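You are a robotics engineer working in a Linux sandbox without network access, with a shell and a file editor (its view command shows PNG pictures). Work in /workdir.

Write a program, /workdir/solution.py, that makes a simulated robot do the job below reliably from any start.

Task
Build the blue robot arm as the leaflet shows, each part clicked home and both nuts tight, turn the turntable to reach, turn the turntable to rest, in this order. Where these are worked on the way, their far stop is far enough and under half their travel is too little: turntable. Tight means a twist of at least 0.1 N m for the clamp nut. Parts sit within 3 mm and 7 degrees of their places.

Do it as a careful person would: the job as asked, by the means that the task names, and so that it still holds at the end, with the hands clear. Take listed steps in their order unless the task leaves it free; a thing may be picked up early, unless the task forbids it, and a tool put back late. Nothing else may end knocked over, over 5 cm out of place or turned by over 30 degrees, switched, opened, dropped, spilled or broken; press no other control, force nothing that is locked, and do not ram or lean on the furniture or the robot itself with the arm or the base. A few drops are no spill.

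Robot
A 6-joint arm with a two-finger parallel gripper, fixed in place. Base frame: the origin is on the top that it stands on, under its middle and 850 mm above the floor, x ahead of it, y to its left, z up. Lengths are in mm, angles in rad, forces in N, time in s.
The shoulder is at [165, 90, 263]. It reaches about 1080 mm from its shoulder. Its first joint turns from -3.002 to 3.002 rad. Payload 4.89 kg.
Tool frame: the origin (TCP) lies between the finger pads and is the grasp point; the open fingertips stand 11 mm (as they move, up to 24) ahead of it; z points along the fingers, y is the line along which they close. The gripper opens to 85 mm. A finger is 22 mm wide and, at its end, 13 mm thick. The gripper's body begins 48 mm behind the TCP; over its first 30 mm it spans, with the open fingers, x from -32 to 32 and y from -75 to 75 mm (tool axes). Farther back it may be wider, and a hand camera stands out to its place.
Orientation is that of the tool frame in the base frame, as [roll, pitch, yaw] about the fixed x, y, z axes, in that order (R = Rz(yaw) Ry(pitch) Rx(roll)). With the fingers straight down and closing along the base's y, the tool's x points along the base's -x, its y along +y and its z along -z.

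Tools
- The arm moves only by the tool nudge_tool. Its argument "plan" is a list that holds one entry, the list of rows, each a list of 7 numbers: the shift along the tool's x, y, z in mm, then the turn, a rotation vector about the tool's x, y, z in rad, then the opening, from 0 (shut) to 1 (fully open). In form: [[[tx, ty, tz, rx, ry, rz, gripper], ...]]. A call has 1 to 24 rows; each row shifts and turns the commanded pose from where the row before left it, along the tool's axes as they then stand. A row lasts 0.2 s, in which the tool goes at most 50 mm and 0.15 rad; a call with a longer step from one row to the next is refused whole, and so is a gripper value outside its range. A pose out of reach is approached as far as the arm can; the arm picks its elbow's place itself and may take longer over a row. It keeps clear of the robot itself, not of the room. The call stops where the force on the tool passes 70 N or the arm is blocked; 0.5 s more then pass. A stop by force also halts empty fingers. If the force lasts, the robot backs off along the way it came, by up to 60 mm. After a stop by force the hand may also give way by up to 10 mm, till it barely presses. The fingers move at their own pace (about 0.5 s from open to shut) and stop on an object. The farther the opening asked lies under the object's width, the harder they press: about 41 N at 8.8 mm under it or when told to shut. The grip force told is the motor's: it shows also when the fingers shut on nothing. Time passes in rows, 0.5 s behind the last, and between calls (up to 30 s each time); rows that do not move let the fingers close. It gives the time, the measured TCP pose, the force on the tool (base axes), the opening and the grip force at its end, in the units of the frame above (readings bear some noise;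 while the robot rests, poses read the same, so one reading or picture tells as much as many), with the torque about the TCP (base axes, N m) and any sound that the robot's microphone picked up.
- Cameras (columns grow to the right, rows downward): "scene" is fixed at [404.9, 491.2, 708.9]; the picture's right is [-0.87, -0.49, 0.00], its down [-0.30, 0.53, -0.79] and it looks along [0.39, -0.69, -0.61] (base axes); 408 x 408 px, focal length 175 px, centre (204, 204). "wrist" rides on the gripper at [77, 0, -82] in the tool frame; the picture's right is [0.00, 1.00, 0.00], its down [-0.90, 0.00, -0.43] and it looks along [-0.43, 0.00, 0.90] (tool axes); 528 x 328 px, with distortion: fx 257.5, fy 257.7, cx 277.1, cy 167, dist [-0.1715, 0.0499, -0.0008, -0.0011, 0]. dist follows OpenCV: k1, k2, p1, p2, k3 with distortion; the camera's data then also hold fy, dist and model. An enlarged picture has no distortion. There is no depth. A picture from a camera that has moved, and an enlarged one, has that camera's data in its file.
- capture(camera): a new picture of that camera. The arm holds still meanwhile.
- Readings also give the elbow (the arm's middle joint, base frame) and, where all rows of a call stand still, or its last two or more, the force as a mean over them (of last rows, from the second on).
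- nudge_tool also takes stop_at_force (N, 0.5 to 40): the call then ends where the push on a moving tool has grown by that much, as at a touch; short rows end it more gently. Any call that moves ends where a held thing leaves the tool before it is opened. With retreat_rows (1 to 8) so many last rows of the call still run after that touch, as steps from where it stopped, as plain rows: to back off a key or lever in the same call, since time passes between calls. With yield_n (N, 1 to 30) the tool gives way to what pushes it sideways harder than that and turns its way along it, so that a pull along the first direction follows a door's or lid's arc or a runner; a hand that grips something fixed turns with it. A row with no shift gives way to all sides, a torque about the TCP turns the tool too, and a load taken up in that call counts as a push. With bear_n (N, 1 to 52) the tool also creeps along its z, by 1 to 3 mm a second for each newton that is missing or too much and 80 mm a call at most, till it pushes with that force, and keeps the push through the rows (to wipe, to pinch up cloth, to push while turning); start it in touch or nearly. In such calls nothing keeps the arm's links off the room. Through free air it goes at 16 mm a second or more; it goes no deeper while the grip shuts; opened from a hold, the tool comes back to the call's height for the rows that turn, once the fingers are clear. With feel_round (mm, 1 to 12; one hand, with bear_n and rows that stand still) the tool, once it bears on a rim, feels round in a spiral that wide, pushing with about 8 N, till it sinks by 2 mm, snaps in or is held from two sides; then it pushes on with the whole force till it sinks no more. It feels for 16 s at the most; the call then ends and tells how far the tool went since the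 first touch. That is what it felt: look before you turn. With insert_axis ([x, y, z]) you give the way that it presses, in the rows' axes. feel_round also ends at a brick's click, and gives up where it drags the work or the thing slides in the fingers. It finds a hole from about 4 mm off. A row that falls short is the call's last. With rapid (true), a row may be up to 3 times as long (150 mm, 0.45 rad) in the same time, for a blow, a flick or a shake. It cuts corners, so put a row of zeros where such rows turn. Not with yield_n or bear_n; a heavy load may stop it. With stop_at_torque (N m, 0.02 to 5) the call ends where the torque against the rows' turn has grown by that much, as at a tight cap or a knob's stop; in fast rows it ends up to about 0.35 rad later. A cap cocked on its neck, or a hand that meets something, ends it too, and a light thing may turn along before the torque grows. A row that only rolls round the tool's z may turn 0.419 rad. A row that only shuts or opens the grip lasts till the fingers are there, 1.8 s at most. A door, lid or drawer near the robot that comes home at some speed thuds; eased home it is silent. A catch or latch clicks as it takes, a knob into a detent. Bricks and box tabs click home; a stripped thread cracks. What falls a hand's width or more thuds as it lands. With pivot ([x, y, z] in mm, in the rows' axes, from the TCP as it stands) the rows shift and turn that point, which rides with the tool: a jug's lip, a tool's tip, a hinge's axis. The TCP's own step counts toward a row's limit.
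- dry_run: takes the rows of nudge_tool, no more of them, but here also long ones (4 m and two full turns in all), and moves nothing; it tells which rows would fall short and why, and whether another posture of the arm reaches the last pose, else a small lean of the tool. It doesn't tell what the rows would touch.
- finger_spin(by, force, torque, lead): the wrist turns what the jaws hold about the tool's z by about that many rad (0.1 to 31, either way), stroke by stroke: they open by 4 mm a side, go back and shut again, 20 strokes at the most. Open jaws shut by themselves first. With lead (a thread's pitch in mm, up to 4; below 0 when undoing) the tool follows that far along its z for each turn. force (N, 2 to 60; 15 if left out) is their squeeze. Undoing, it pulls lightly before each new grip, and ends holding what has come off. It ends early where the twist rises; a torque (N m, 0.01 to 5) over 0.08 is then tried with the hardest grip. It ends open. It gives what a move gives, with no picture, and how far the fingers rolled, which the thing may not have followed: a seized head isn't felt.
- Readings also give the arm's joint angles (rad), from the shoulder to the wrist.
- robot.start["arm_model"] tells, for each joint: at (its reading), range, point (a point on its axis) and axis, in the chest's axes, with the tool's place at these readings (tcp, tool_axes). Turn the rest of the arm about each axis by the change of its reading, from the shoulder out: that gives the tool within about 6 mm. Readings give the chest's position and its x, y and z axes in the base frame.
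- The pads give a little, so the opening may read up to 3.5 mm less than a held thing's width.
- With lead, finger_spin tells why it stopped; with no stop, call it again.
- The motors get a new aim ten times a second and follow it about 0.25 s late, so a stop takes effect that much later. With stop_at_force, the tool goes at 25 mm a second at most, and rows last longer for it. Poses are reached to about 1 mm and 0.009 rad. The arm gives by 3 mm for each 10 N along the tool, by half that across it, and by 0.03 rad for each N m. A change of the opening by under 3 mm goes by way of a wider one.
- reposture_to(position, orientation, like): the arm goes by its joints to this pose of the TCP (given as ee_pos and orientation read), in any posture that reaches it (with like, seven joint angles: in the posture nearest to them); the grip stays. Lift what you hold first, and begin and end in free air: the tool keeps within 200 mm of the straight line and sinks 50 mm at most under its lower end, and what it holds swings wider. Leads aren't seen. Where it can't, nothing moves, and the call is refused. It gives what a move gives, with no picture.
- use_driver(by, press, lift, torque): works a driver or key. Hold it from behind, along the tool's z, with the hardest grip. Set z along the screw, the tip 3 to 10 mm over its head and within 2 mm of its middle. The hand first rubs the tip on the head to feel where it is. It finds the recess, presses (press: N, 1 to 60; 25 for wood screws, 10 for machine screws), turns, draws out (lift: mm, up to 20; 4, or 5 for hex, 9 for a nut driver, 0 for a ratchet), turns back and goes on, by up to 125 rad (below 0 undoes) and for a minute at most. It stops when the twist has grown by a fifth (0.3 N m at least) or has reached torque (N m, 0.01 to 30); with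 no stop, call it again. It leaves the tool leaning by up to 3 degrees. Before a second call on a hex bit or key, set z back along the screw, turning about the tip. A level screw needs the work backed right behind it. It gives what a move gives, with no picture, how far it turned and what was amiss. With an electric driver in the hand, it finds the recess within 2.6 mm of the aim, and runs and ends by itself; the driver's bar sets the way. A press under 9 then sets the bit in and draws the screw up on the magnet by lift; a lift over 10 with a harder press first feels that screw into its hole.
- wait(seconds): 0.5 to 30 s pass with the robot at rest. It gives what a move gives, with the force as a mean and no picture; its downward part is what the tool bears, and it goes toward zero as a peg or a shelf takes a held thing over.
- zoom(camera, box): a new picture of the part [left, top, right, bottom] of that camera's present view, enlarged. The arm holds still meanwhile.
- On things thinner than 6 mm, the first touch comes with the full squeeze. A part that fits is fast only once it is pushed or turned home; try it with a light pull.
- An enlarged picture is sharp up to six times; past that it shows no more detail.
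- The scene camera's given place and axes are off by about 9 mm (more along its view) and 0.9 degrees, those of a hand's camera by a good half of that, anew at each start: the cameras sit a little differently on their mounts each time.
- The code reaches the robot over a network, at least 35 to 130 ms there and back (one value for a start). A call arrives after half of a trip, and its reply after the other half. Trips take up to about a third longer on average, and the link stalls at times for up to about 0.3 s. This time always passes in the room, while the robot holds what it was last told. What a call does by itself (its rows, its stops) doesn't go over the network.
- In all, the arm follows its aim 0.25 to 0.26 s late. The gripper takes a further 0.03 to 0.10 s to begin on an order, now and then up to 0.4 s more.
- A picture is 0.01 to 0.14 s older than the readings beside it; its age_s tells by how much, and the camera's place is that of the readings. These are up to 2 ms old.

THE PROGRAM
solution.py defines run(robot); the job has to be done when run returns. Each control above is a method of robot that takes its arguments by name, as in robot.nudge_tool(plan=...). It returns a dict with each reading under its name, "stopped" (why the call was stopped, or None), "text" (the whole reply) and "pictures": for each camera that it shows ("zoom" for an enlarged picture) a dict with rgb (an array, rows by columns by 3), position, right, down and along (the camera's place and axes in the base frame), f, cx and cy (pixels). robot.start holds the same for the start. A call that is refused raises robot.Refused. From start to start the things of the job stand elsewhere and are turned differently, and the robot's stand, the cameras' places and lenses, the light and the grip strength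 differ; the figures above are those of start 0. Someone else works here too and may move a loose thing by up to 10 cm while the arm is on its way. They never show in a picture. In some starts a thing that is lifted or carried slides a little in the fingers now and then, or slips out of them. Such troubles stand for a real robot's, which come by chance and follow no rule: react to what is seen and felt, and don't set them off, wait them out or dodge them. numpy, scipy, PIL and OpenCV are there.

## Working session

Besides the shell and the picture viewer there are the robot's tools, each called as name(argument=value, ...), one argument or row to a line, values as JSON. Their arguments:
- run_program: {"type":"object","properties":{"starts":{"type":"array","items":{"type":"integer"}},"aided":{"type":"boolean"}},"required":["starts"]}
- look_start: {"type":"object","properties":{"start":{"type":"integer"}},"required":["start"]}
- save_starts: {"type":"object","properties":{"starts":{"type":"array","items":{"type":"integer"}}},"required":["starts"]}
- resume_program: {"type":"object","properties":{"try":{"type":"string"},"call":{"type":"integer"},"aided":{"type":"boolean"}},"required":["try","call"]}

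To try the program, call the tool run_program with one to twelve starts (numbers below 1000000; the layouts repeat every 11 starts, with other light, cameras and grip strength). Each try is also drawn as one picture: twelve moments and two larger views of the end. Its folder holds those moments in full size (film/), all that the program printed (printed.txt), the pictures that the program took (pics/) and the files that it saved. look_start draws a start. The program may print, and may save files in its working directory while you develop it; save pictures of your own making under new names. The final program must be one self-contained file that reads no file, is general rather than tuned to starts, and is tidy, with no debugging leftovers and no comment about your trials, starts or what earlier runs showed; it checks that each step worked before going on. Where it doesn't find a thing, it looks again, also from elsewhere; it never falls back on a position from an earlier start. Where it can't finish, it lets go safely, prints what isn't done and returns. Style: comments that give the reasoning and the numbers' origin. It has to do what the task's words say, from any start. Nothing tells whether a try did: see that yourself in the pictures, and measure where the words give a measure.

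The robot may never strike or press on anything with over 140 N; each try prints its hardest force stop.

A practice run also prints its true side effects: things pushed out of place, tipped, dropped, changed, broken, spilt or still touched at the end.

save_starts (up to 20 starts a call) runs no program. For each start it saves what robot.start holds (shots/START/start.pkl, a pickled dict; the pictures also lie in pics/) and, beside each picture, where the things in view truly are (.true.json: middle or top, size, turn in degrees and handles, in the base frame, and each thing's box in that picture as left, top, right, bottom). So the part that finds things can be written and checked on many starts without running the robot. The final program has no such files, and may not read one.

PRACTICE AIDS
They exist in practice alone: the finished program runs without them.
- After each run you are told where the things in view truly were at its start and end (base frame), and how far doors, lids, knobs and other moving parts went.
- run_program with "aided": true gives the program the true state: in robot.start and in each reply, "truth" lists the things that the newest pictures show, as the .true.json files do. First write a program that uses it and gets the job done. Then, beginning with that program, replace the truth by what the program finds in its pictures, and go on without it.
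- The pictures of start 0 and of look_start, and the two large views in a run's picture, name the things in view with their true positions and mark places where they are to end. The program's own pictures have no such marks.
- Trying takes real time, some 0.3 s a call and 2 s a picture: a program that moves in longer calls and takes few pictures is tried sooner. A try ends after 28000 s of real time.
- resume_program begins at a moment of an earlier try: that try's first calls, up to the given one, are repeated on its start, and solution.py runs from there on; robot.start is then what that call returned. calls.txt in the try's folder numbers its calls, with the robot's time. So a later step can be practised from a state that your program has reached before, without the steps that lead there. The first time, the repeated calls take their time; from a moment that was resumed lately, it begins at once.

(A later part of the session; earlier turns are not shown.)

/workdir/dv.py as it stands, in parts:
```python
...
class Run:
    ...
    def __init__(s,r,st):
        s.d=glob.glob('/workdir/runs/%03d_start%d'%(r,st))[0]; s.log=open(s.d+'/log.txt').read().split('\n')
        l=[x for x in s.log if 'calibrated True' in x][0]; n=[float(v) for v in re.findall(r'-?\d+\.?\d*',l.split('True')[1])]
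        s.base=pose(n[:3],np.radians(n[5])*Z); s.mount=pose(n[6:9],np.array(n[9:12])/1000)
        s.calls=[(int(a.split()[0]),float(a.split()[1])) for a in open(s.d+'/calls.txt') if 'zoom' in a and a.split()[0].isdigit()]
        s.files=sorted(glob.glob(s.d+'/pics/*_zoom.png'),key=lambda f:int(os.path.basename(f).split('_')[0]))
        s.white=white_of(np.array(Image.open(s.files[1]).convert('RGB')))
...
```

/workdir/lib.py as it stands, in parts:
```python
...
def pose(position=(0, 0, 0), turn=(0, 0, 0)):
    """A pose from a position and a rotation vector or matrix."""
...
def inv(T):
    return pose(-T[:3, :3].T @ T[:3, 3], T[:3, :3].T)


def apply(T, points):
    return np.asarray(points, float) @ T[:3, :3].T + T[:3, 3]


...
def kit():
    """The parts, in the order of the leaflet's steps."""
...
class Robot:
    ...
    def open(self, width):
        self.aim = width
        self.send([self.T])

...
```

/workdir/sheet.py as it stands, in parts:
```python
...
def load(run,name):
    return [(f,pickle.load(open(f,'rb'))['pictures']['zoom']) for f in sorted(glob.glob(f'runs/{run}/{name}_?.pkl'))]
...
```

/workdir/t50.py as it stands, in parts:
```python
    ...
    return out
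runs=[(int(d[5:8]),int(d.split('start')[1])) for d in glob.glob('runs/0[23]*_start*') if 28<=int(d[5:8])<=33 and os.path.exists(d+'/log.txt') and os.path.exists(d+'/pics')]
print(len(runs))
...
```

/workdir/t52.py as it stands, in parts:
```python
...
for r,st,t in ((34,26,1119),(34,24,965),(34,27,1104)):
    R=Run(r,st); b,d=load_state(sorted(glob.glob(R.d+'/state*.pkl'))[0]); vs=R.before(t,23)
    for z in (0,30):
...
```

run_program(
  starts=[69,70,71,72,73,74,75,76,77,78,79,20],
)

```text
start 69: the program ran to its end; ended at 1763 s after 968 calls; force stops 0; side effects: none; picture: runs/035_start69/film.png
truly, at the start (base frame, mm): robot arm base middle [771.0, -481.0, 31.0], turned -45.0 degrees; clamp bar middle [552.0, -410.0, 11.0], turned 29.0 degrees; control board middle [595.0, -583.0, 18.0], turned 61.0 degrees; battery pack middle [567.0, -658.0, 19.0], turned 131.0 degrees; shoulder servo middle [476.0, -607.0, 25.0], turned 137.0 degrees; clamp nut middle [533.0, -507.0, 15.0], turned 121.0 degrees; upper arm middle [352.0, -327.0, 25.0], turned -2.0 degrees; elbow servo middle [490.0, -346.0, 24.0], turned 173.0 degrees; servo clip middle [494.0, -472.0, 21.0], turned 35.0 degrees; forearm middle [372.0, -434.0, 28.0], turned 62.0 degrees; claw plate middle [835.0, -706.0, 11.0], turned 170.0 degrees; claw servo middle [614.0, -436.0, 15.0], turned -63.0 degrees; claw finger middle [735.0, -653.0, 6.0], turned -55.0 degrees; claw finger middle [664.0, -537.0, 14.0], turned 177.0 degrees; turntable middle [762.0, -467.0, 68.0], turned to 0.0 degrees (shut 0.0, open 120.0); battery pack middle [374.0, -33.0, 46.0], turned -45.0 degrees
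truly, at the end (base frame, mm): robot arm base middle [771.0, -480.0, 31.0], turned -45.0 degrees; clamp bar middle [771.0, -457.0, 93.0], turned -45.0 degrees; control board middle [814.0, -554.0, 26.0], turned -45.0 degrees; battery pack middle [852.0, -515.0, 22.0], turned -44.0 degrees; shoulder servo middle [760.0, -467.0, 88.0], turned -45.0 degrees; clamp nut middle [747.0, -433.0, 104.0], turned 115.0 degrees; clamp nut middle [795.0, -481.0, 104.0], turned -35.0 degrees; upper arm middle [740.0, -459.0, 145.0], turned -45.0 degrees; elbow servo middle [735.0, -462.0, 209.0], turned -45.0 degrees; servo clip middle [745.0, -451.0, 199.0], turned 134.0 degrees; forearm middle [682.0, -433.0, 228.0], turned -45.0 degrees; claw plate middle [627.0, -378.0, 242.0], turned -45.0 degrees; claw servo middle [627.0, -378.0, 251.0], turned -45.0 degrees; claw finger middle [602.0, -329.0, 242.0], turned -45.0 degrees; claw finger middle [578.0, -354.0, 242.0], turned -45.0 degrees; turntable middle [762.0, -466.0, 68.0], turned to 0.0 degrees (shut 0.0, open 120.0)
truly, parts that move: turntable turns from 0 (shut) to 120 (open) degrees: 0 at the start, 0 to 120 on the way, 0 at the end; boards drawer slides from 0 (shut) to 118 (open) mm: 0 at the start, 0 to 0 on the way, 0 at the end; sweep button slides from 0 (shut) to 3 (open) mm: -0 at the start, -0 to -0 on the way, -0 at the end; servo horn turns from -92 (shut) to 92 (open) degrees: -0 at the start, -0 to -0 on the way, -0 at the end
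clamp bar: it slipped out of the fingers
clamp bar: as it is held now, the fingers would be in the way
The arm is built, and was turned to REACH and back to REST.

start 70: the program ran to its end; ended at 1555 s after 799 calls; force stops 0; side effects: arm fore on the floor; picture: runs/035_start70/film.png
truly, at the start (base frame, mm): robot arm base middle [885.0, 205.0, 31.0], turned 0.0 degrees; clamp bar middle [719.0, 1.0, 12.0], turned -143.0 degrees; control board middle [674.0, 128.0, 10.0], turned 13.0 degrees; battery pack middle [1052.0, -49.0, 11.0], turned -68.0 degrees; shoulder servo middle [811.0, -84.0, 27.0], turned -88.0 degrees; clamp nut middle [474.0, 12.0, 7.0], turned 162.0 degrees; upper arm middle [459.0, 78.0, 23.0], turned 79.0 degrees; elbow servo middle [418.0, 21.0, 18.0], turned -163.0 degrees; servo clip middle [568.0, -16.0, 21.0], turned -152.0 degrees; forearm middle [632.0, -118.0, 7.0], turned -165.0 degrees; claw plate middle [1022.0, 65.0, 11.0], turned -161.0 degrees; claw servo middle [803.0, 9.0, 23.0], turned 121.0 degrees; claw finger middle [848.0, 71.0, 14.0], turned 73.0 degrees; turntable middle [869.0, 208.0, 68.0], turned to 0.0 degrees (shut 0.0, open 120.0)
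truly, at the end (base frame, mm): robot arm base middle [884.0, 205.0, 31.0], turned 0.0 degrees; clamp bar middle [868.0, 220.0, 93.0], turned -180.0 degrees; battery pack middle [966.0, 237.0, 21.0], turned -1.0 degrees; shoulder servo middle [868.0, 207.0, 88.0], turned -1.0 degrees; clamp nut middle [834.0, 221.0, 104.0], turned 60.0 degrees; clamp nut middle [902.0, 221.0, 104.0], turned -15.0 degrees; upper arm middle [848.0, 198.0, 145.0], turned -1.0 degrees; elbow servo middle [846.0, 193.0, 209.0], turned 0.0 degrees; servo clip middle [846.0, 207.0, 199.0], turned 0.0 degrees; forearm middle [478.0, -213.0, -830.0], turned -18.0 degrees; claw plate middle [1022.0, 65.0, 11.0], turned -161.0 degrees; claw servo middle [803.0, 9.0, 23.0], turned 121.0 degrees; claw finger middle [974.0, -27.0, 6.0], turned -7.0 degrees; claw finger middle [848.0, 71.0, 14.0], turned 73.0 degrees; turntable middle [868.0, 208.0, 68.0], turned to 0.1 degrees (shut 0.0, open 120.0); plywood parts board middle [710.0, 5.0, 12.0], turned 0.0 degrees
truly, parts that move: turntable turns from 0 (shut) to 120 (open) degrees: 0 at the start, 0 to 0.6 on the way, 0.1 at the end; proto drawer slides from 0 (shut) to 118 (open) mm: 0 at the start, 0 to 0 on the way, 0 at the end; servo angle dial turns from -90 (shut) to 90 (open) degrees: -0 at the start, -0 to -0 on the way, -0 at the end; fifth-lowest-row far-right drawer slides from 0 (shut) to 118 (open) mm: 4 at the start, 4 to 4 on the way, 4 at the end; servo horn turns from -92 (shut) to 92 (open) degrees: -0 at the start, -0 to -0 on the way, -0 at the end; sweep button slides from 0 (shut) to 3 (open) mm: -0 at the start, -0 to -0 on the way, -0 at the end
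battery pack: it slipped out of the fingers
control board: it slipped out of the fingers
shoulder servo: it no longer lies where it did
elbow servo: it slipped out of the fingers
elbow servo: it slipped out of the fingers
forearm: it slipped out of the fingers
Giving up the forearm was not found
Not done: the forearm is not in; the claw plate is not in; the claw servo is not in; the green claw finger is not in; the blue claw finger is not in; the turntable was not turned to REACH; the turntable was not turned back to REST.

start 71: the program ran to its end; ended at 1396 s after 747 calls; force stops 0; side effects: none; picture: runs/035_start71/film.png
truly, at the start (base frame, mm): robot arm base middle [885.0, 205.0, 31.0], turned 0.0 degrees; clamp bar middle [1030.0, 37.0, 4.0], turned 98.0 degrees; control board middle [896.0, 52.0, 18.0], turned 88.0 degrees; battery pack middle [927.0, -17.0, 19.0], turned 38.0 degrees; shoulder servo middle [574.0, 106.0, 25.0], turned 32.0 degrees; clamp nut middle [859.0, -95.0, 7.0], turned -144.0 degrees; clamp nut middle [482.0, 123.0, 7.0], turned 177.0 degrees; upper arm middle [670.0, 117.0, 23.0], turned -54.0 degrees; elbow servo middle [700.0, -16.0, 26.0], turned -65.0 degrees; servo clip middle [447.0, 41.0, 13.0], turned -170.0 degrees; forearm middle [697.0, -97.0, 20.0], turned 175.0 degrees; claw plate middle [793.0, 76.0, 19.0], turned 163.0 degrees; claw servo middle [807.0, -4.0, 23.0], turned -46.0 degrees; claw finger middle [525.0, -13.0, 14.0], turned -70.0 degrees; claw finger middle [805.0, -52.0, 14.0], turned 0.0 degrees; turntable middle [869.0, 208.0, 68.0], turned to 0.0 degrees (shut 0.0, open 120.0)
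truly, at the end (base frame, mm): robot arm base middle [884.0, 205.0, 31.0], turned 0.0 degrees; clamp bar middle [869.0, 220.0, 93.0], turned 180.0 degrees; control board middle [968.0, 183.0, 26.0], turned 0.0 degrees; battery pack middle [966.0, 237.0, 22.0], turned 0.0 degrees; shoulder servo middle [868.0, 207.0, 88.0], turned 0.0 degrees; clamp nut middle [834.0, 221.0, 104.0], turned 24.0 degrees; clamp nut middle [902.0, 221.0, 104.0], turned 171.0 degrees; upper arm middle [848.0, 198.0, 145.0], turned 0.0 degrees; elbow servo middle [846.0, 193.0, 209.0], turned 0.0 degrees; servo clip middle [846.0, 207.0, 199.0], turned 0.0 degrees; forearm middle [788.0, 175.0, 228.0], turned 0.0 degrees; claw plate middle [711.0, 175.0, 242.0], turned 0.0 degrees; claw servo middle [711.0, 175.0, 251.0], turned 0.0 degrees; claw finger middle [659.0, 192.0, 242.0], turned 0.0 degrees; claw finger middle [659.0, 158.0, 242.0], turned -1.0 degrees; turntable middle [868.0, 208.0, 68.0], turned to 0.0 degrees (shut 0.0, open 120.0)
truly, parts that move: turntable turns from 0 (shut) to 120 (open) degrees: 0 at the start, 0 to 120 on the way, 0 at the end
clamp bar: it no longer lies where it did
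The arm is built, and was turned to REACH and back to REST.

start 72: the program ran to its end; ended at 1380 s after 722 calls; force stops 0; side effects: none; picture: runs/035_start72/film.png
truly, at the start (base frame, mm): robot arm base middle [959.0, 208.0, 31.0], turned -2.0 degrees; clamp bar middle [486.0, 129.0, 4.0], turned -40.0 degrees; control board middle [908.0, 88.0, 18.0], turned -145.0 degrees; battery pack middle [899.0, -88.0, 18.0], turned -49.0 degrees; shoulder servo middle [594.0, 83.0, 27.0], turned -51.0 degrees; clamp nut middle [516.0, 24.0, 15.0], turned 14.0 degrees; clamp nut middle [947.0, 29.0, 7.0], turned 97.0 degrees; upper arm middle [714.0, -48.0, 27.0], turned -24.0 degrees; elbow servo middle [437.0, 13.0, 18.0], turned 30.0 degrees; servo clip middle [410.0, -50.0, 13.0], turned 177.0 degrees; forearm middle [628.0, -50.0, 28.0], turned 176.0 degrees; claw plate middle [812.0, 52.0, 19.0], turned 90.0 degrees; claw servo middle [694.0, -102.0, 15.0], turned 50.0 degrees; claw finger middle [922.0, -21.0, 14.0], turned 7.0 degrees; claw finger middle [805.0, -52.0, 14.0], turned 0.0 degrees; turntable middle [943.0, 212.0, 68.0], turned to 0.0 degrees (shut 0.0, open 120.0)
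truly, at the end (base frame, mm): robot arm base middle [915.0, 198.0, 31.0], turned -1.0 degrees; clamp bar middle [898.0, 214.0, 93.0], turned -2.0 degrees; control board middle [997.0, 174.0, 26.0], turned -1.0 degrees; battery pack middle [997.0, 228.0, 22.0], turned -1.0 degrees; shoulder servo middle [899.0, 200.0, 88.0], turned -2.0 degrees; clamp nut middle [865.0, 215.0, 104.0], turned -41.0 degrees; clamp nut middle [933.0, 214.0, 104.0], turned 167.0 degrees; upper arm middle [878.0, 192.0, 145.0], turned -2.0 degrees; elbow servo middle [876.0, 187.0, 209.0], turned -2.0 degrees; servo clip middle [877.0, 201.0, 199.0], turned -2.0 degrees; forearm middle [818.0, 171.0, 228.0], turned -2.0 degrees; claw plate middle [741.0, 174.0, 242.0], turned -2.0 degrees; claw servo middle [740.0, 174.0, 251.0], turned -2.0 degrees; claw finger middle [689.0, 193.0, 242.0], turned -2.0 degrees; claw finger middle [688.0, 159.0, 242.0], turned -2.0 degrees; turntable middle [899.0, 202.0, 68.0], turned to 0.0 degrees (shut 0.0, open 120.0)
truly, parts that move: turntable turns from 0 (shut) to 120 (open) degrees: 0 at the start, 0 to 120 on the way, 0 at the end
servo clip: it no longer lies where it did
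The arm is built, and was turned to REACH and back to REST.

start 73: the program ran to its end; ended at 1342 s after 727 calls; force stops 0; side effects: none; picture: runs/035_start73/film.png
truly, at the start (base frame, mm): robot arm base middle [867.0, 200.0, 31.0], turned -3.0 degrees; clamp bar middle [858.0, 41.0, 9.0], turned -179.0 degrees; control board middle [965.0, 53.0, 10.0], turned 121.0 degrees; battery pack middle [619.0, -89.0, 18.0], turned 79.0 degrees; shoulder servo middle [519.0, 128.0, 19.0], turned 85.0 degrees; clamp nut middle [308.0, 65.0, 7.0], turned 26.0 degrees; clamp nut middle [798.0, 4.0, 15.0], turned 179.0 degrees; upper arm middle [421.0, 69.0, 27.0], turned 110.0 degrees; elbow servo middle [358.0, -35.0, 18.0], turned -103.0 degrees; servo clip middle [555.0, -46.0, 21.0], turned 121.0 degrees; forearm middle [719.0, -85.0, 28.0], turned -164.0 degrees; claw plate middle [712.0, 56.0, 19.0], turned 3.0 degrees; claw servo middle [459.0, -100.0, 15.0], turned -61.0 degrees; claw finger middle [722.0, 0.0, 14.0], turned 179.0 degrees; claw finger middle [604.0, 105.0, 10.0], turned -167.0 degrees; turntable middle [851.0, 204.0, 68.0], turned to 0.0 degrees (shut 0.0, open 120.0)
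truly, at the end (base frame, mm): robot arm base middle [866.0, 200.0, 31.0], turned -3.0 degrees; clamp bar middle [851.0, 217.0, 93.0], turned 178.0 degrees; control board middle [947.0, 174.0, 26.0], turned -3.0 degrees; battery pack middle [949.0, 228.0, 21.0], turned -3.0 degrees; shoulder servo middle [850.0, 203.0, 88.0], turned -3.0 degrees; clamp nut middle [885.0, 215.0, 104.0], turned -27.0 degrees; clamp nut middle [817.0, 219.0, 104.0], turned 169.0 degrees; upper arm middle [829.0, 195.0, 145.0], turned -3.0 degrees; elbow servo middle [827.0, 190.0, 209.0], turned -3.0 degrees; servo clip middle [828.0, 204.0, 199.0], turned 177.0 degrees; forearm middle [768.0, 176.0, 228.0], turned -3.0 degrees; claw plate middle [691.0, 180.0, 242.0], turned -3.0 degrees; claw servo middle [691.0, 180.0, 251.0], turned -3.0 degrees; claw finger middle [640.0, 200.0, 242.0], turned -3.0 degrees; claw finger middle [638.0, 166.0, 242.0], turned -3.0 degrees; turntable middle [850.0, 204.0, 68.0], turned to 0.0 degrees (shut 0.0, open 120.0)
truly, parts that move: turntable turns from 0 (shut) to 120 (open) degrees: 0 at the start, 0 to 120 on the way, 0 at the end
forearm: it slipped out of the fingers
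forearm: the arm stopped on its way: stopped in row 1: the held thing left the tool; the commanded pose is now the measured one
The arm is built, and was turned to REACH and back to REST.

start 74: the program ran to its end; ended at 1407 s after 705 calls; force stops 0; side effects: none; picture: runs/035_start74/film.png
truly, at the start (base frame, mm): robot arm base middle [885.0, 205.0, 31.0], turned 0.0 degrees; clamp bar middle [562.0, -51.0, 12.0], turned -64.0 degrees; control board middle [877.0, 53.0, 18.0], turned 63.0 degrees; battery pack middle [962.0, 33.0, 15.0], turned 16.0 degrees; shoulder servo middle [575.0, 131.0, 19.0], turned 166.0 degrees; clamp nut middle [726.0, 52.0, 15.0], turned 46.0 degrees; clamp nut middle [995.0, 100.0, 7.0], turned -125.0 degrees; upper arm middle [685.0, 97.0, 27.0], turned -71.0 degrees; elbow servo middle [460.0, 131.0, 18.0], turned 163.0 degrees; servo clip middle [876.0, -69.0, 17.0], turned -112.0 degrees; forearm middle [429.0, -34.0, 20.0], turned -138.0 degrees; claw plate middle [1075.0, 20.0, 11.0], turned 25.0 degrees; claw servo middle [796.0, 93.0, 23.0], turned 43.0 degrees; claw finger middle [713.0, -58.0, 14.0], turned 0.0 degrees; claw finger middle [822.0, -67.0, 14.0], turned -114.0 degrees; turntable middle [869.0, 208.0, 68.0], turned to 0.0 degrees (shut 0.0, open 120.0)
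truly, at the end (base frame, mm): robot arm base middle [884.0, 205.0, 31.0], turned 0.0 degrees; clamp bar middle [868.0, 221.0, 93.0], turned 0.0 degrees; control board middle [967.0, 183.0, 26.0], turned 0.0 degrees; battery pack middle [966.0, 238.0, 21.0], turned 0.0 degrees; shoulder servo middle [868.0, 207.0, 88.0], turned 0.0 degrees; clamp nut middle [834.0, 221.0, 104.0], turned 25.0 degrees; clamp nut middle [902.0, 221.0, 104.0], turned 154.0 degrees; upper arm middle [848.0, 198.0, 145.0], turned -1.0 degrees; elbow servo middle [846.0, 193.0, 209.0], turned 0.0 degrees; servo clip middle [846.0, 207.0, 199.0], turned -1.0 degrees; forearm middle [788.0, 176.0, 228.0], turned -1.0 degrees; claw plate middle [711.0, 177.0, 242.0], turned -1.0 degrees; claw servo middle [711.0, 177.0, 251.0], turned 0.0 degrees; claw finger middle [659.0, 195.0, 242.0], turned -2.0 degrees; claw finger middle [659.0, 161.0, 242.0], turned -2.0 degrees; turntable middle [868.0, 208.0, 68.0], turned to 0.0 degrees (shut 0.0, open 120.0)
truly, parts that move: turntable turns from 0 (shut) to 120 (open) degrees: 0 at the start, 0 to 120 on the way, 0 at the end
The arm is built, and was turned to REACH and back to REST.

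start 75: the program ran to its end; ended at 1690 s after 899 calls; force stops 0; side effects: none; picture: runs/035_start75/film.png
truly, at the start (base frame, mm): robot arm base middle [885.0, 205.0, 31.0], turned 0.0 degrees; battery pack middle [889.0, -93.0, 17.0], turned 43.0 degrees; shoulder servo middle [500.0, -73.0, 27.0], turned 164.0 degrees; clamp nut middle [463.0, 123.0, 7.0], turned 25.0 degrees; clamp nut middle [411.0, -20.0, 7.0], turned 136.0 degrees; upper arm middle [444.0, 58.0, 23.0], turned -119.0 degrees; elbow servo middle [601.0, -9.0, 26.0], turned -5.0 degrees; servo clip middle [758.0, -104.0, 13.0], turned -172.0 degrees; forearm middle [596.0, -109.0, 10.0], turned 152.0 degrees; claw plate middle [863.0, 44.0, 19.0], turned 88.0 degrees; claw servo middle [816.0, 112.0, 15.0], turned 81.0 degrees; claw finger middle [756.0, -3.0, 14.0], turned 4.0 degrees; turntable middle [869.0, 208.0, 68.0], turned to 0.0 degrees (shut 0.0, open 120.0); relays drawer middle [441.0, 619.0, 307.0], slid to 0.0 (shut 0.0, open 118.0); fifth-lowest-row far-left drawer middle [441.0, 619.0, 262.0], slid to 0.0 (shut 0.0, open 118.0); robot arm leaflet middle [609.0, 418.0, 133.0], turned -4.0 degrees
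truly, at the end (base frame, mm): robot arm base middle [884.0, 205.0, 31.0], turned 0.0 degrees; clamp bar middle [868.0, 221.0, 93.0], turned 1.0 degrees; control board middle [967.0, 184.0, 26.0], turned 0.0 degrees; battery pack middle [966.0, 238.0, 21.0], turned 0.0 degrees; shoulder servo middle [868.0, 207.0, 88.0], turned 0.0 degrees; clamp nut middle [834.0, 221.0, 104.0], turned -5.0 degrees; clamp nut middle [902.0, 221.0, 104.0], turned -71.0 degrees; upper arm middle [848.0, 198.0, 145.0], turned 0.0 degrees; elbow servo middle [846.0, 193.0, 209.0], turned 0.0 degrees; servo clip middle [846.0, 207.0, 199.0], turned 0.0 degrees; forearm middle [788.0, 175.0, 228.0], turned 1.0 degrees; claw plate middle [711.0, 174.0, 242.0], turned 0.0 degrees; claw servo middle [711.0, 174.0, 251.0], turned 1.0 degrees; claw finger middle [659.0, 190.0, 242.0], turned 1.0 degrees; claw finger middle [659.0, 156.0, 242.0], turned 1.0 degrees; turntable middle [868.0, 208.0, 68.0], turned to 0.0 degrees (shut 0.0, open 120.0)
truly, parts that move: turntable turns from 0 (shut) to 120 (open) degrees: 0 at the start, 0 to 120 on the way, 0 at the end; relays drawer slides from 0 (shut) to 118 (open) mm: 0 at the start, 0 to 0 on the way, 0 at the end; fifth-lowest-row far-left drawer slides from 0 (shut) to 118 (open) mm: 0 at the start, 0 to 0 on the way, 0 at the end; fifth-lowest-row second-from-left drawer slides from 0 (shut) to 118 (open) mm: 0 at the start, 0 to 0 on the way, 0 at the end; proto drawer slides from 0 (shut) to 118 (open) mm: 0 at the start, 0 to 0 on the way, 0 at the end; motors drawer slides from 0 (shut) to 118 (open) mm: 0 at the start, 0 to 0 on the way, 0 at the end; nuts drawer slides from 0 (shut) to 118 (open) mm: 0 at the start, 0 to 0 on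 the way, 0 at the end; fifth-lowest-row far-right drawer slides from 0 (shut) to 118 (open) mm: 4 at the start, 4 to 4 on the way, 4 at the end
right clamp nut: it slipped out of the fingers
elbow servo: it slipped out of the fingers
elbow servo: it slipped out of the fingers
elbow servo: the arm stopped on its way: stopped in row 1: the held thing left the tool; the commanded pose is now the measured one
The arm is built, and was turned to REACH and back to REST.

start 76: the program ran to its end; ended at 1427 s after 725 calls; force stops 0; side effects: none; picture: runs/035_start76/film.png
truly, at the start (base frame, mm): robot arm base middle [885.0, 205.0, 31.0], turned 0.0 degrees; clamp bar middle [415.0, 101.0, 4.0], turned 61.0 degrees; control board middle [896.0, 52.0, 18.0], turned 88.0 degrees; battery pack middle [909.0, -60.0, 19.0], turned -65.0 degrees; shoulder servo middle [515.0, 112.0, 23.0], turned 102.0 degrees; clamp nut middle [618.0, 29.0, 15.0], turned 132.0 degrees; clamp nut middle [466.0, -59.0, 8.0], turned -84.0 degrees; upper arm middle [521.0, -11.0, 27.0], turned -45.0 degrees; elbow servo middle [419.0, -20.0, 18.0], turned -21.0 degrees; servo clip middle [723.0, 127.0, 13.0], turned 21.0 degrees; forearm middle [726.0, -52.0, 28.0], turned 55.0 degrees; claw plate middle [820.0, -14.0, 19.0], turned -100.0 degrees; claw servo middle [645.0, 125.0, 15.0], turned 156.0 degrees; claw finger middle [805.0, 105.0, 10.0], turned 177.0 degrees; turntable middle [869.0, 208.0, 68.0], turned to 0.0 degrees (shut 0.0, open 120.0); sweep button middle [292.0, 187.0, 33.0], slid to -0.0 (shut 0.0, open 3.0)
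truly, at the end (base frame, mm): robot arm base middle [885.0, 205.0, 31.0], turned 0.0 degrees; clamp bar middle [869.0, 221.0, 93.0], turned 0.0 degrees; control board middle [968.0, 183.0, 26.0], turned 0.0 degrees; battery pack middle [966.0, 237.0, 22.0], turned 0.0 degrees; shoulder servo middle [869.0, 207.0, 88.0], turned 1.0 degrees; clamp nut middle [835.0, 221.0, 104.0], turned 116.0 degrees; clamp nut middle [903.0, 221.0, 104.0], turned 112.0 degrees; upper arm middle [849.0, 198.0, 145.0], turned -1.0 degrees; elbow servo middle [847.0, 193.0, 209.0], turned -1.0 degrees; servo clip middle [847.0, 207.0, 199.0], turned 180.0 degrees; forearm middle [788.0, 175.0, 228.0], turned 0.0 degrees; claw plate middle [711.0, 175.0, 242.0], turned 0.0 degrees; claw servo middle [711.0, 175.0, 251.0], turned 0.0 degrees; claw finger middle [659.0, 193.0, 242.0], turned -1.0 degrees; claw finger middle [659.0, 158.0, 242.0], turned 0.0 degrees; turntable middle [869.0, 208.0, 68.0], turned to 0.0 degrees (shut 0.0, open 120.0)
truly, parts that move: turntable turns from 0 (shut) to 120 (open) degrees: 0 at the start, 0 to 120 on the way, 0 at the end; sweep button slides from 0 (shut) to 3 (open) mm: -0 at the start, -0 to -0 on the way, -0 at the end; fifth-lowest-row far-right drawer slides from 0 (shut) to 118 (open) mm: 4 at the start, 4 to 4 on the way, 4 at the end; motors drawer slides from 0 (shut) to 118 (open) mm: 0 at the start, 0 to 0 on the way, 0 at the end
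shoulder servo: it no longer lies where it did
The arm is built, and was turned to REACH and back to REST.

start 77: the program ran to its end; ended at 1461 s after 768 calls; force stops 0; side effects: none; picture: runs/035_start77/film.png
truly, at the start (base frame, mm): robot arm base middle [885.0, 205.0, 31.0], turned 0.0 degrees; clamp bar middle [700.0, 71.0, 12.0], turned -3.0 degrees; control board middle [996.0, 20.0, 10.0], turned -62.0 degrees; battery pack middle [919.0, -79.0, 19.0], turned 81.0 degrees; shoulder servo middle [604.0, 106.0, 24.0], turned -144.0 degrees; clamp nut middle [1074.0, -26.0, 7.0], turned -64.0 degrees; clamp nut middle [541.0, 5.0, 15.0], turned 59.0 degrees; upper arm middle [486.0, 73.0, 25.0], turned 153.0 degrees; elbow servo middle [601.0, -9.0, 26.0], turned -5.0 degrees; servo clip middle [467.0, -48.0, 17.0], turned 9.0 degrees; forearm middle [661.0, -100.0, 20.0], turned 179.0 degrees; claw plate middle [812.0, 56.0, 19.0], turned 3.0 degrees; claw servo middle [707.0, 113.0, 15.0], turned -156.0 degrees; claw finger middle [809.0, -78.0, 14.0], turned 131.0 degrees; claw finger middle [744.0, -17.0, 14.0], turned -4.0 degrees; turntable middle [869.0, 208.0, 68.0], turned to 0.0 degrees (shut 0.0, open 120.0)
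truly, at the end (base frame, mm): robot arm base middle [884.0, 205.0, 31.0], turned 0.0 degrees; clamp bar middle [868.0, 222.0, 93.0], turned 0.0 degrees; control board middle [967.0, 184.0, 26.0], turned 0.0 degrees; battery pack middle [966.0, 238.0, 22.0], turned 0.0 degrees; shoulder servo middle [868.0, 207.0, 88.0], turned 0.0 degrees; clamp nut middle [902.0, 221.0, 104.0], turned -157.0 degrees; clamp nut middle [834.0, 221.0, 104.0], turned 46.0 degrees; upper arm middle [848.0, 199.0, 145.0], turned 0.0 degrees; elbow servo middle [846.0, 193.0, 209.0], turned 0.0 degrees; servo clip middle [846.0, 208.0, 199.0], turned 179.0 degrees; forearm middle [787.0, 176.0, 228.0], turned 0.0 degrees; claw plate middle [710.0, 176.0, 242.0], turned 0.0 degrees; claw servo middle [710.0, 176.0, 251.0], turned -1.0 degrees; claw finger middle [658.0, 194.0, 242.0], turned 0.0 degrees; claw finger middle [658.0, 160.0, 242.0], turned -1.0 degrees; turntable middle [868.0, 208.0, 68.0], turned to 0.0 degrees (shut 0.0, open 120.0)
truly, parts that move: turntable turns from 0 (shut) to 120 (open) degrees: 0 at the start, 0 to 120 on the way, 0 at the end
green claw finger: it slipped out of the fingers
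green claw finger: it did not go into its seat
The arm is built, and was turned to REACH and back to REST.

start 78: the program ran to its end; ended at 1492 s after 801 calls; force stops 0; side effects: none; picture: runs/035_start78/film.png
truly, at the start (base frame, mm): robot arm base middle [771.0, -481.0, 31.0], turned -45.0 degrees; clamp bar middle [785.0, -751.0, 4.0], turned -66.0 degrees; control board middle [737.0, -609.0, 10.0], turned 165.0 degrees; battery pack middle [565.0, -559.0, 19.0], turned 1.0 degrees; shoulder servo middle [486.0, -330.0, 24.0], turned -15.0 degrees; clamp nut middle [645.0, -616.0, 15.0], turned 176.0 degrees; clamp nut middle [482.0, -534.0, 15.0], turned 172.0 degrees; upper arm middle [317.0, -308.0, 19.0], turned -70.0 degrees; elbow servo middle [363.0, -204.0, 18.0], turned 167.0 degrees; servo clip middle [268.0, -263.0, 13.0], turned -83.0 degrees; forearm middle [380.0, -513.0, 26.0], turned 157.0 degrees; claw plate middle [563.0, -437.0, 19.0], turned 170.0 degrees; claw servo middle [473.0, -621.0, 15.0], turned -166.0 degrees; claw finger middle [359.0, -365.0, 14.0], turned 122.0 degrees; claw finger middle [605.0, -666.0, 14.0], turned -110.0 degrees; turntable middle [762.0, -467.0, 68.0], turned to 0.0 degrees (shut 0.0, open 120.0)
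truly, at the end (base frame, mm): robot arm base middle [771.0, -480.0, 31.0], turned -45.0 degrees; clamp bar middle [772.0, -457.0, 93.0], turned -45.0 degrees; control board middle [814.0, -554.0, 26.0], turned -44.0 degrees; battery pack middle [852.0, -515.0, 22.0], turned -45.0 degrees; shoulder servo middle [761.0, -467.0, 88.0], turned -45.0 degrees; clamp nut middle [747.0, -433.0, 104.0], turned -175.0 degrees; clamp nut middle [795.0, -481.0, 104.0], turned 167.0 degrees; upper arm middle [741.0, -459.0, 145.0], turned -45.0 degrees; elbow servo middle [735.0, -462.0, 209.0], turned -45.0 degrees; servo clip middle [746.0, -451.0, 199.0], turned -45.0 degrees; forearm middle [682.0, -433.0, 228.0], turned -46.0 degrees; claw plate middle [628.0, -378.0, 242.0], turned -45.0 degrees; claw servo middle [628.0, -378.0, 251.0], turned -45.0 degrees; claw finger middle [604.0, -328.0, 242.0], turned -46.0 degrees; claw finger middle [579.0, -353.0, 242.0], turned -45.0 degrees; turntable middle [762.0, -466.0, 68.0], turned to 0.0 degrees (shut 0.0, open 120.0)
truly, parts that move: turntable turns from 0 (shut) to 120 (open) degrees: 0 at the start, 0 to 120 on the way, 0 at the end
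battery pack: it no longer lies where it did
claw plate: it slipped out of the fingers
claw servo: it slipped out of the fingers
The arm is built, and was turned to REACH and back to REST.

start 79: the program ran to its end; ended at 1275 s after 666 calls; force stops 0; side effects: none; picture: runs/035_start79/film.png
truly, at the start (base frame, mm): robot arm base middle [885.0, 205.0, 31.0], turned 0.0 degrees; clamp bar middle [447.0, -101.0, 4.0], turned -5.0 degrees; control board middle [914.0, 78.0, 18.0], turned -80.0 degrees; battery pack middle [861.0, -67.0, 19.0], turned 19.0 degrees; shoulder servo middle [426.0, 126.0, 19.0], turned 71.0 degrees; clamp nut middle [934.0, -23.0, 15.0], turned 81.0 degrees; clamp nut middle [592.0, -109.0, 7.0], turned -123.0 degrees; upper arm middle [521.0, 110.0, 23.0], turned 91.0 degrees; elbow servo middle [584.0, 62.0, 26.0], turned -168.0 degrees; servo clip middle [666.0, 127.0, 13.0], turned -2.0 degrees; forearm middle [505.0, -35.0, 28.0], turned -30.0 degrees; claw plate middle [830.0, 70.0, 19.0], turned 148.0 degrees; claw servo middle [683.0, 40.0, 23.0], turned 179.0 degrees; claw finger middle [696.0, -15.0, 14.0], turned 24.0 degrees; claw finger middle [735.0, 118.0, 11.0], turned 83.0 degrees; turntable middle [869.0, 208.0, 68.0], turned to 0.0 degrees (shut 0.0, open 120.0)
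truly, at the end (base frame, mm): robot arm base middle [884.0, 205.0, 31.0], turned 0.0 degrees; clamp bar middle [869.0, 222.0, 93.0], turned 0.0 degrees; control board middle [967.0, 183.0, 26.0], turned 0.0 degrees; battery pack middle [966.0, 237.0, 21.0], turned 0.0 degrees; shoulder servo middle [868.0, 207.0, 88.0], turned 0.0 degrees; clamp nut middle [834.0, 221.0, 104.0], turned 118.0 degrees; clamp nut middle [902.0, 221.0, 104.0], turned -83.0 degrees; upper arm middle [848.0, 198.0, 145.0], turned 0.0 degrees; elbow servo middle [846.0, 193.0, 209.0], turned 0.0 degrees; servo clip middle [846.0, 207.0, 199.0], turned 0.0 degrees; forearm middle [788.0, 175.0, 228.0], turned 0.0 degrees; claw plate middle [711.0, 176.0, 242.0], turned 0.0 degrees; claw servo middle [711.0, 176.0, 251.0], turned 0.0 degrees; claw finger middle [659.0, 193.0, 242.0], turned 0.0 degrees; claw finger middle [659.0, 159.0, 242.0], turned 0.0 degrees; turntable middle [868.0, 208.0, 68.0], turned to 0.0 degrees (shut 0.0, open 120.0)
truly, parts that move: turntable turns from 0 (shut) to 120 (open) degrees: 0 at the start, 0 to 120 on the way, 0 at the end
The arm is built, and was turned to REACH and back to REST.

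start 20: the program ran to its end; ended at 1599 s after 810 calls; force stops 0; side effects: none; picture: runs/035_start20/film.png
truly, at the start (base frame, mm): robot arm base middle [885.0, 205.0, 31.0], turned 0.0 degrees; clamp bar middle [703.0, 108.0, 10.0], turned 70.0 degrees; control board middle [1037.0, 71.0, 10.0], turned 175.0 degrees; battery pack middle [889.0, -93.0, 17.0], turned 43.0 degrees; shoulder servo middle [500.0, -73.0, 27.0], turned 164.0 degrees; clamp nut middle [463.0, 123.0, 7.0], turned 25.0 degrees; upper arm middle [444.0, 58.0, 23.0], turned -119.0 degrees; elbow servo middle [601.0, -9.0, 26.0], turned -5.0 degrees; servo clip middle [758.0, -104.0, 13.0], turned -172.0 degrees; forearm middle [596.0, -109.0, 10.0], turned 152.0 degrees; claw plate middle [863.0, 44.0, 19.0], turned 88.0 degrees; claw servo middle [816.0, 112.0, 15.0], turned 81.0 degrees; claw finger middle [756.0, -3.0, 14.0], turned 4.0 degrees; claw finger middle [994.0, -52.0, 6.0], turned 140.0 degrees; turntable middle [869.0, 208.0, 68.0], turned to 0.0 degrees (shut 0.0, open 120.0); plywood parts board middle [710.0, 5.0, 12.0], turned 0.0 degrees
truly, at the end (base frame, mm): robot arm base middle [884.0, 204.0, 31.0], turned -1.0 degrees; clamp bar middle [869.0, 219.0, 93.0], turned -1.0 degrees; control board middle [967.0, 181.0, 26.0], turned -1.0 degrees; battery pack middle [967.0, 235.0, 21.0], turned -1.0 degrees; shoulder servo middle [868.0, 205.0, 88.0], turned -1.0 degrees; clamp nut middle [903.0, 220.0, 104.0], turned 22.0 degrees; clamp nut middle [835.0, 220.0, 104.0], turned 133.0 degrees; upper arm middle [848.0, 197.0, 145.0], turned -1.0 degrees; elbow servo middle [846.0, 192.0, 209.0], turned 0.0 degrees; servo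 clip middle [847.0, 206.0, 199.0], turned -2.0 degrees; forearm middle [788.0, 174.0, 228.0], turned 0.0 degrees; claw plate middle [711.0, 175.0, 242.0], turned 0.0 degrees; claw servo middle [711.0, 175.0, 251.0], turned 0.0 degrees; claw finger middle [659.0, 192.0, 242.0], turned -1.0 degrees; claw finger middle [659.0, 158.0, 242.0], turned -1.0 degrees; turntable middle [868.0, 207.0, 68.0], turned to 0.0 degrees (shut 0.0, open 120.0)
truly, parts that move: turntable turns from 0 (shut) to 120 (open) degrees: 0 at the start, 0 to 120 on the way, 0 at the end; servo angle dial turns from -90 (shut) to 90 (open) degrees: -0 at the start, -0 to -0 on the way, -0 at the end
control board: it slipped out of the fingers
shoulder servo: it slipped out of the fingers
claw servo: it slipped out of the fingers
The arm is built, and was turned to REACH and back to REST.
```

```bash
cd /workdir; cut -c1-200 runs/035_start70/log.txt | sed -n '/== forearm/,$p' | head -30; grep -n "" runs/035_start70/calls.txt | awk '$2>1150 && $2<1260' | cut -c1-220 | head -40
```

```text
1207 == forearm  rt 1828 cpu 237
1219   examine 0.50 [ 578.2 -112.9    7. ][ -89.9   -0.1 -164.8] moved 0.4 0.01 ['o65', 'o66']
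1219   take w16.0+12 tip[-101.   -4.   27.] dir[ 0.   0.5 -0.9] lean 60 roll 0.4 cost 12.3 PARK 
1242   holds w16.5 32N [0.4 0.  0.7][0.  0.2 0. ]
1242   parking [714.9 -38.9   8.1][  0.   -0.2 -60. ] [714.9 -38.9   8.1][  0.   -0.2 -60. ]
1244      nudge_ {} h=-167.0 F [-0.6  0.7 -0.1] w0.0 ['heard: thud', 'stopped in row 1: the held thing left the tool']
1244   SETBACK it slipped out of the fingers
1244 == forearm  rt 1880 cpu 246
1254   examine 0.00 [ 634.9 -126.1    6.7][ -89.7    0.7 -162.1] moved 1.7 0.05 ['o67', 'o68']
1254   search 2 {'forearm': 0.0}
1271   search 2 {'forearm': 0.0}
1312   search 9 {'forearm': 0.0}
1418   search 23 {'forearm': 0.0}
1522   search 23 {'forearm': 0.0}
1522 GIVING UP Traceback (most recent call last):
  File "solution.py", line 2490, in run
    try: job.do()
         ~~~~~~^^
  File "solution.py", line 2405, in do
    self.build()
    ~~~~~~~~~~^^
  File "solution.py", line 2357, in build
    self.handle(part, straight)
    ~~~~~~~~~~~^^^^^^^^^^^^^^^^
  File "solution.py", line 2441, in g
    r=f(self,*a,**k)
  File "solution.py", line 2275, in handle
    views = self.locate(part)
  File "solution.py", line 2024, in locate
    raise Stuck(f"the {part.name} was not found")
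553:553 1150.1 s nudge_tool
554:554 1151.5 s nudge_tool
555:555 1152.6 s wait
556:556 1152.7 s zoom
557:557 1154.7 s nudge_tool
558:558 1158.7 s nudge_tool
559:559 1159.9 s nudge_tool
560:560 1161.0 s wait
561:561 1161.2 s zoom
562:562 1163.6 s nudge_tool
563:563 1164.7 s wait
564:564 1164.8 s zoom
565:565 1169.3 s nudge_tool
566:566 1171.5 s nudge_tool
567:567 1172.3 s nudge_tool
568:568 1173.5 s wait
569:569 1173.6 s zoom
570:570 1174.7 s nudge_tool
571:571 1175.5 s nudge_tool
572:572 1176.3 s nudge_tool
573:573 1177.2 s nudge_tool
574:574 1178.0 s nudge_tool
575:575 1179.6 s nudge_tool
576:576 1180.5 s nudge_tool
577:577 1182.0 s nudge_tool
578:578 1183.4 s nudge_tool
579:579 1185.1 s nudge_tool
580:580 1186.5 s nudge_tool
581:581 1187.9 s nudge_tool
582:582 1188.8 s nudge_tool
583:583 1192.2 s nudge_tool
584:584 1193.2 s nudge_tool
585:585 1194.3 s wait
586:586 1194.4 s zoom
587:587 1196.5 s nudge_tool
588:588 1197.3 s nudge_tool
589:589 1198.1 s nudge_tool
590:590 1199.0 s nudge_tool
591:591 1199.8 s nudge_tool
592:592 1203.1 s nudge_tool
```

```bash
cd /workdir && cat > t55.py <<'E'
from dv import *
import sys
# each real slip: time since the grip, where the part was (board frame), and where it was found
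for d in sorted(glob.glob('runs/0[23]*_start*')):
    r=int(d[5:8])
    if r<28 or r in (31,33,34) or not os.path.exists(d+'/log.txt'): continue
    L=open(d+'/log.txt').read().split('\n'); cur=None; t0=None
    for i,l in enumerate(L):
        if '==' in l: cur=l.split('==')[1].split('  ')[0].replace('ASIDE','').split(' rt')[0].strip()
        if ' holds ' in l: t0=float(l.split()[0]); hl=l.split('holds')[1][:11]
        if ' take ' in l: tk=l.split('take')[1].split('lean')[0]
        if 'SETBACK it slipped' in l:
            t=float(l.split()[0]); f=min(glob.glob(d+'/state*.pkl'),key=lambda f:abs(int(f[-8:-4])-t)); s=pickle.load(open(f,'rb'))
            p=[q for q in kit() if q.name==cur][0]; P=inv(s['board'])@s['T']@s['H']; c=apply(P,p.solid.corners)
            nx=[x for x in L[i:] if ' take ' in x or 'GIVING' in x][0]; k=L.index(nx,i); ex=[x for x in L[i:k] if ' examine ' in x]
            n=[float(v) for v in re.findall(r'-?\d+\.?\d*',ex[-1].split('moved')[0])]; Q=inv(s['board'])@pose(n[2:5],Rotation.from_euler('xyz',n[5:8],degrees=True).as_matrix())
            print(d[5:],cur[:12].ljust(12),'dt %2d'%(t-t0),hl,'at',apply(P,p.solid.centre).round(),'low %3d'%c[:,2].min(),'->',apply(Q,p.solid.centre).round() if 'take' in nx else 'LOST')
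E
python t55.py
```

```text
028_start35 control boar dt  4  w36.0 41N  at [258. 177.  79.] low  69 -> [262. 179.  31.]
028_start36 claw plate   dt 48  w13.9 30N  at [380.  84.  46.] low  34 -> [377.  82.  11.]
029_start45 control boar dt  4  w35.8 27N  at [203.  61.  79.] low  69 -> [211.  93.   9.]
029_start47 elbow servo  dt 48  w40.2 28N  at [-118.   97.   59.] low  36 -> [-102.   71.   25.]
029_start49 blue claw fi dt  2  w9.0 38N [ at [-161.   23.   78.] low  71 -> [-179.    6.   14.]
029_start51 battery pack dt  3  w30.0 26N  at [ 92. -15.  87.] low  70 -> [116. -83.  19.]
029_start51 battery pack dt 66  w52.0 26N  at [ 1. -0. 58.] low  42 -> [-3. 16. 23.]
029_start52 elbow servo  dt  5  w31.9 43N  at [ -1. 160. 224.] low 206 -> [-165.  212.   17.]
029_start52 forearm      dt  4  w13.8 43N  at [-218.   23.   91.] low  70 -> [-265.  -10.    7.]
029_start52 forearm      dt  8  w16.3 43N  at [-61.  -1.  28.] low   8 -> [-61.  -1.  28.]
030_start51 claw servo   dt  4  w32.2 26N  at [-104.   75.   50.] low  35 -> [-122.   41.   14.]
030_start56 servo clip   dt  8  w48.4 23N  at [ 56. 178. 250.] low 237 -> [-99.  44.  21.]
030_start56 claw plate   dt  7  w14.1 22N  at [  3. 170. 350.] low 339 -> [108. 146.  21.]Traceback (most recent call last):
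  File "/workdir/t55.py", line 16, in <module>
    n=[float(v) for v in re.findall(r'-?\d+\.?\d*',ex[-1].split('moved')[0])]; Q=inv(s['board'])@pose(n[2:5],Rotation.from_euler('xyz',n[5:8],degrees=True).as_matrix())
                                                   ~~^^^^
IndexError: list index out of range
```

```bash
cd /workdir && sed -i "s/^            n=\[float(v) for v in re.findall(r'-?\\\\d+\\\\.?\\\\d\*',ex\[-1\]/            if not ex: print(d,cur,'no examine'); continue\n&/" t55.py && python t55.py | tail -n +14; python -c "
import cv2,numpy as np
ims=[cv2.imread('runs/035_start70/o%03d.jpg'%k) for k in (65,66)]
ims=[cv2.resize(i,(640,400)) for i in ims]
cv2.imwrite('m.png',np.hstack(ims))"; awk '$2>1219 && $2<1246' runs/035_start70/calls.txt | tr '\n' ';'
```

```text
runs/030_start58 battery pack no examine
032_start61 claw plate   dt  5  w14.0 38N  at [ 17. 125. 296.] low 285 -> [-14.  11.  19.]
032_start61 claw plate   dt  2  w14.1 38N  at [-2. 75. 56.] low  44 -> [-5. 61. 19.]
032_start65 clamp bar    dt  5  w16.1 22N  at [156. 220. 204.] low 200 -> [221. 106.   8.]
035_start20 control boar dt 14  w36.2 39N  at [258. 180.  36.] low  25 -> [258. 175.  27.]
035_start20 shoulder ser dt  3  w37.9 0N [ at [-210.  -77.   62.] low  42 -> [-251.  -59.   22.]
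035_start20 claw servo   dt  5  w32.1 39N  at [-16.  -8.  85.] low  69 -> [56. 61. 23.]
035_start69 clamp bar    dt 13  w16.1 34N  at [160. 216. 110.] low 106 -> [160. 219. 101.]
035_start70 battery pack dt  1  w51.6 0N [ at [340. -54.  47.] low  35 -> [336. -62.  11.]
035_start70 control boar dt  2  w36.2 0N [ at [-36. 123.  45.] low  34 -> [-20. 119.  10.]
035_start70 elbow servo  dt  6  w31.9 34N  at [-181.  101.   88.] low  70 -> [-217.  107.   19.]
035_start70 elbow servo  dt  3  w17.5 34N  at [-146.   66.   55.] low  34 -> [-171.  112.   18.]
035_start70 forearm      dt  2  w16.5 32N  at [ -79. -121.   42.] low  35 -> LOST
035_start73 forearm      dt  3  w14.0 44N  at [109.  65.  72.] low  51 -> [103. -56.  15.]
035_start75 right clamp  dt  2  w16.6 33N  at [-299.   30.   65.] low  58 -> [-315.  -71.    7.]
035_start75 elbow servo  dt  5  w32.1 33N  at [110. 168. 278.] low 260 -> [ 14. 212.  18.]
035_start75 elbow servo  dt 63  w32.1 33N  at [ 15. 212.  55.] low  37 -> [ 15. 212.  18.]
035_start77 green claw f dt  4  w9.5 38N [ at [-22.  13.  76.] low  69 -> [ 35. 106.  11.]
035_start78 claw plate   dt  2  w13.6 35N  at [-8. 71. 81.] low  69 -> [-10. 100.  17.]
035_start78 claw servo   dt  5  w32.1 35N  at [-14. -15.  85.] low  69 -> [53. 43. 23.]
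605 1227.4 s nudge_tool;606 1230.6 s nudge_tool;607 1231.6 s nudge_tool;608 1232.7 s wait;609 1232.8 s zoom;610 1233.9 s nudge_tool;611 1234.7 s nudge_tool;612 1235.5 s nudge_tool;613 1236.3 s nudge_tool;614 1237.2 s nudge_tool;615 1238.8 s nudge_tool;616 1239.6 s nudge_tool;617 1240.6 s nudge_tool;618 1242.1 s nudge_tool;619 1243.9 s nudge_tool;620 1245.2 s nudge_tool;
```

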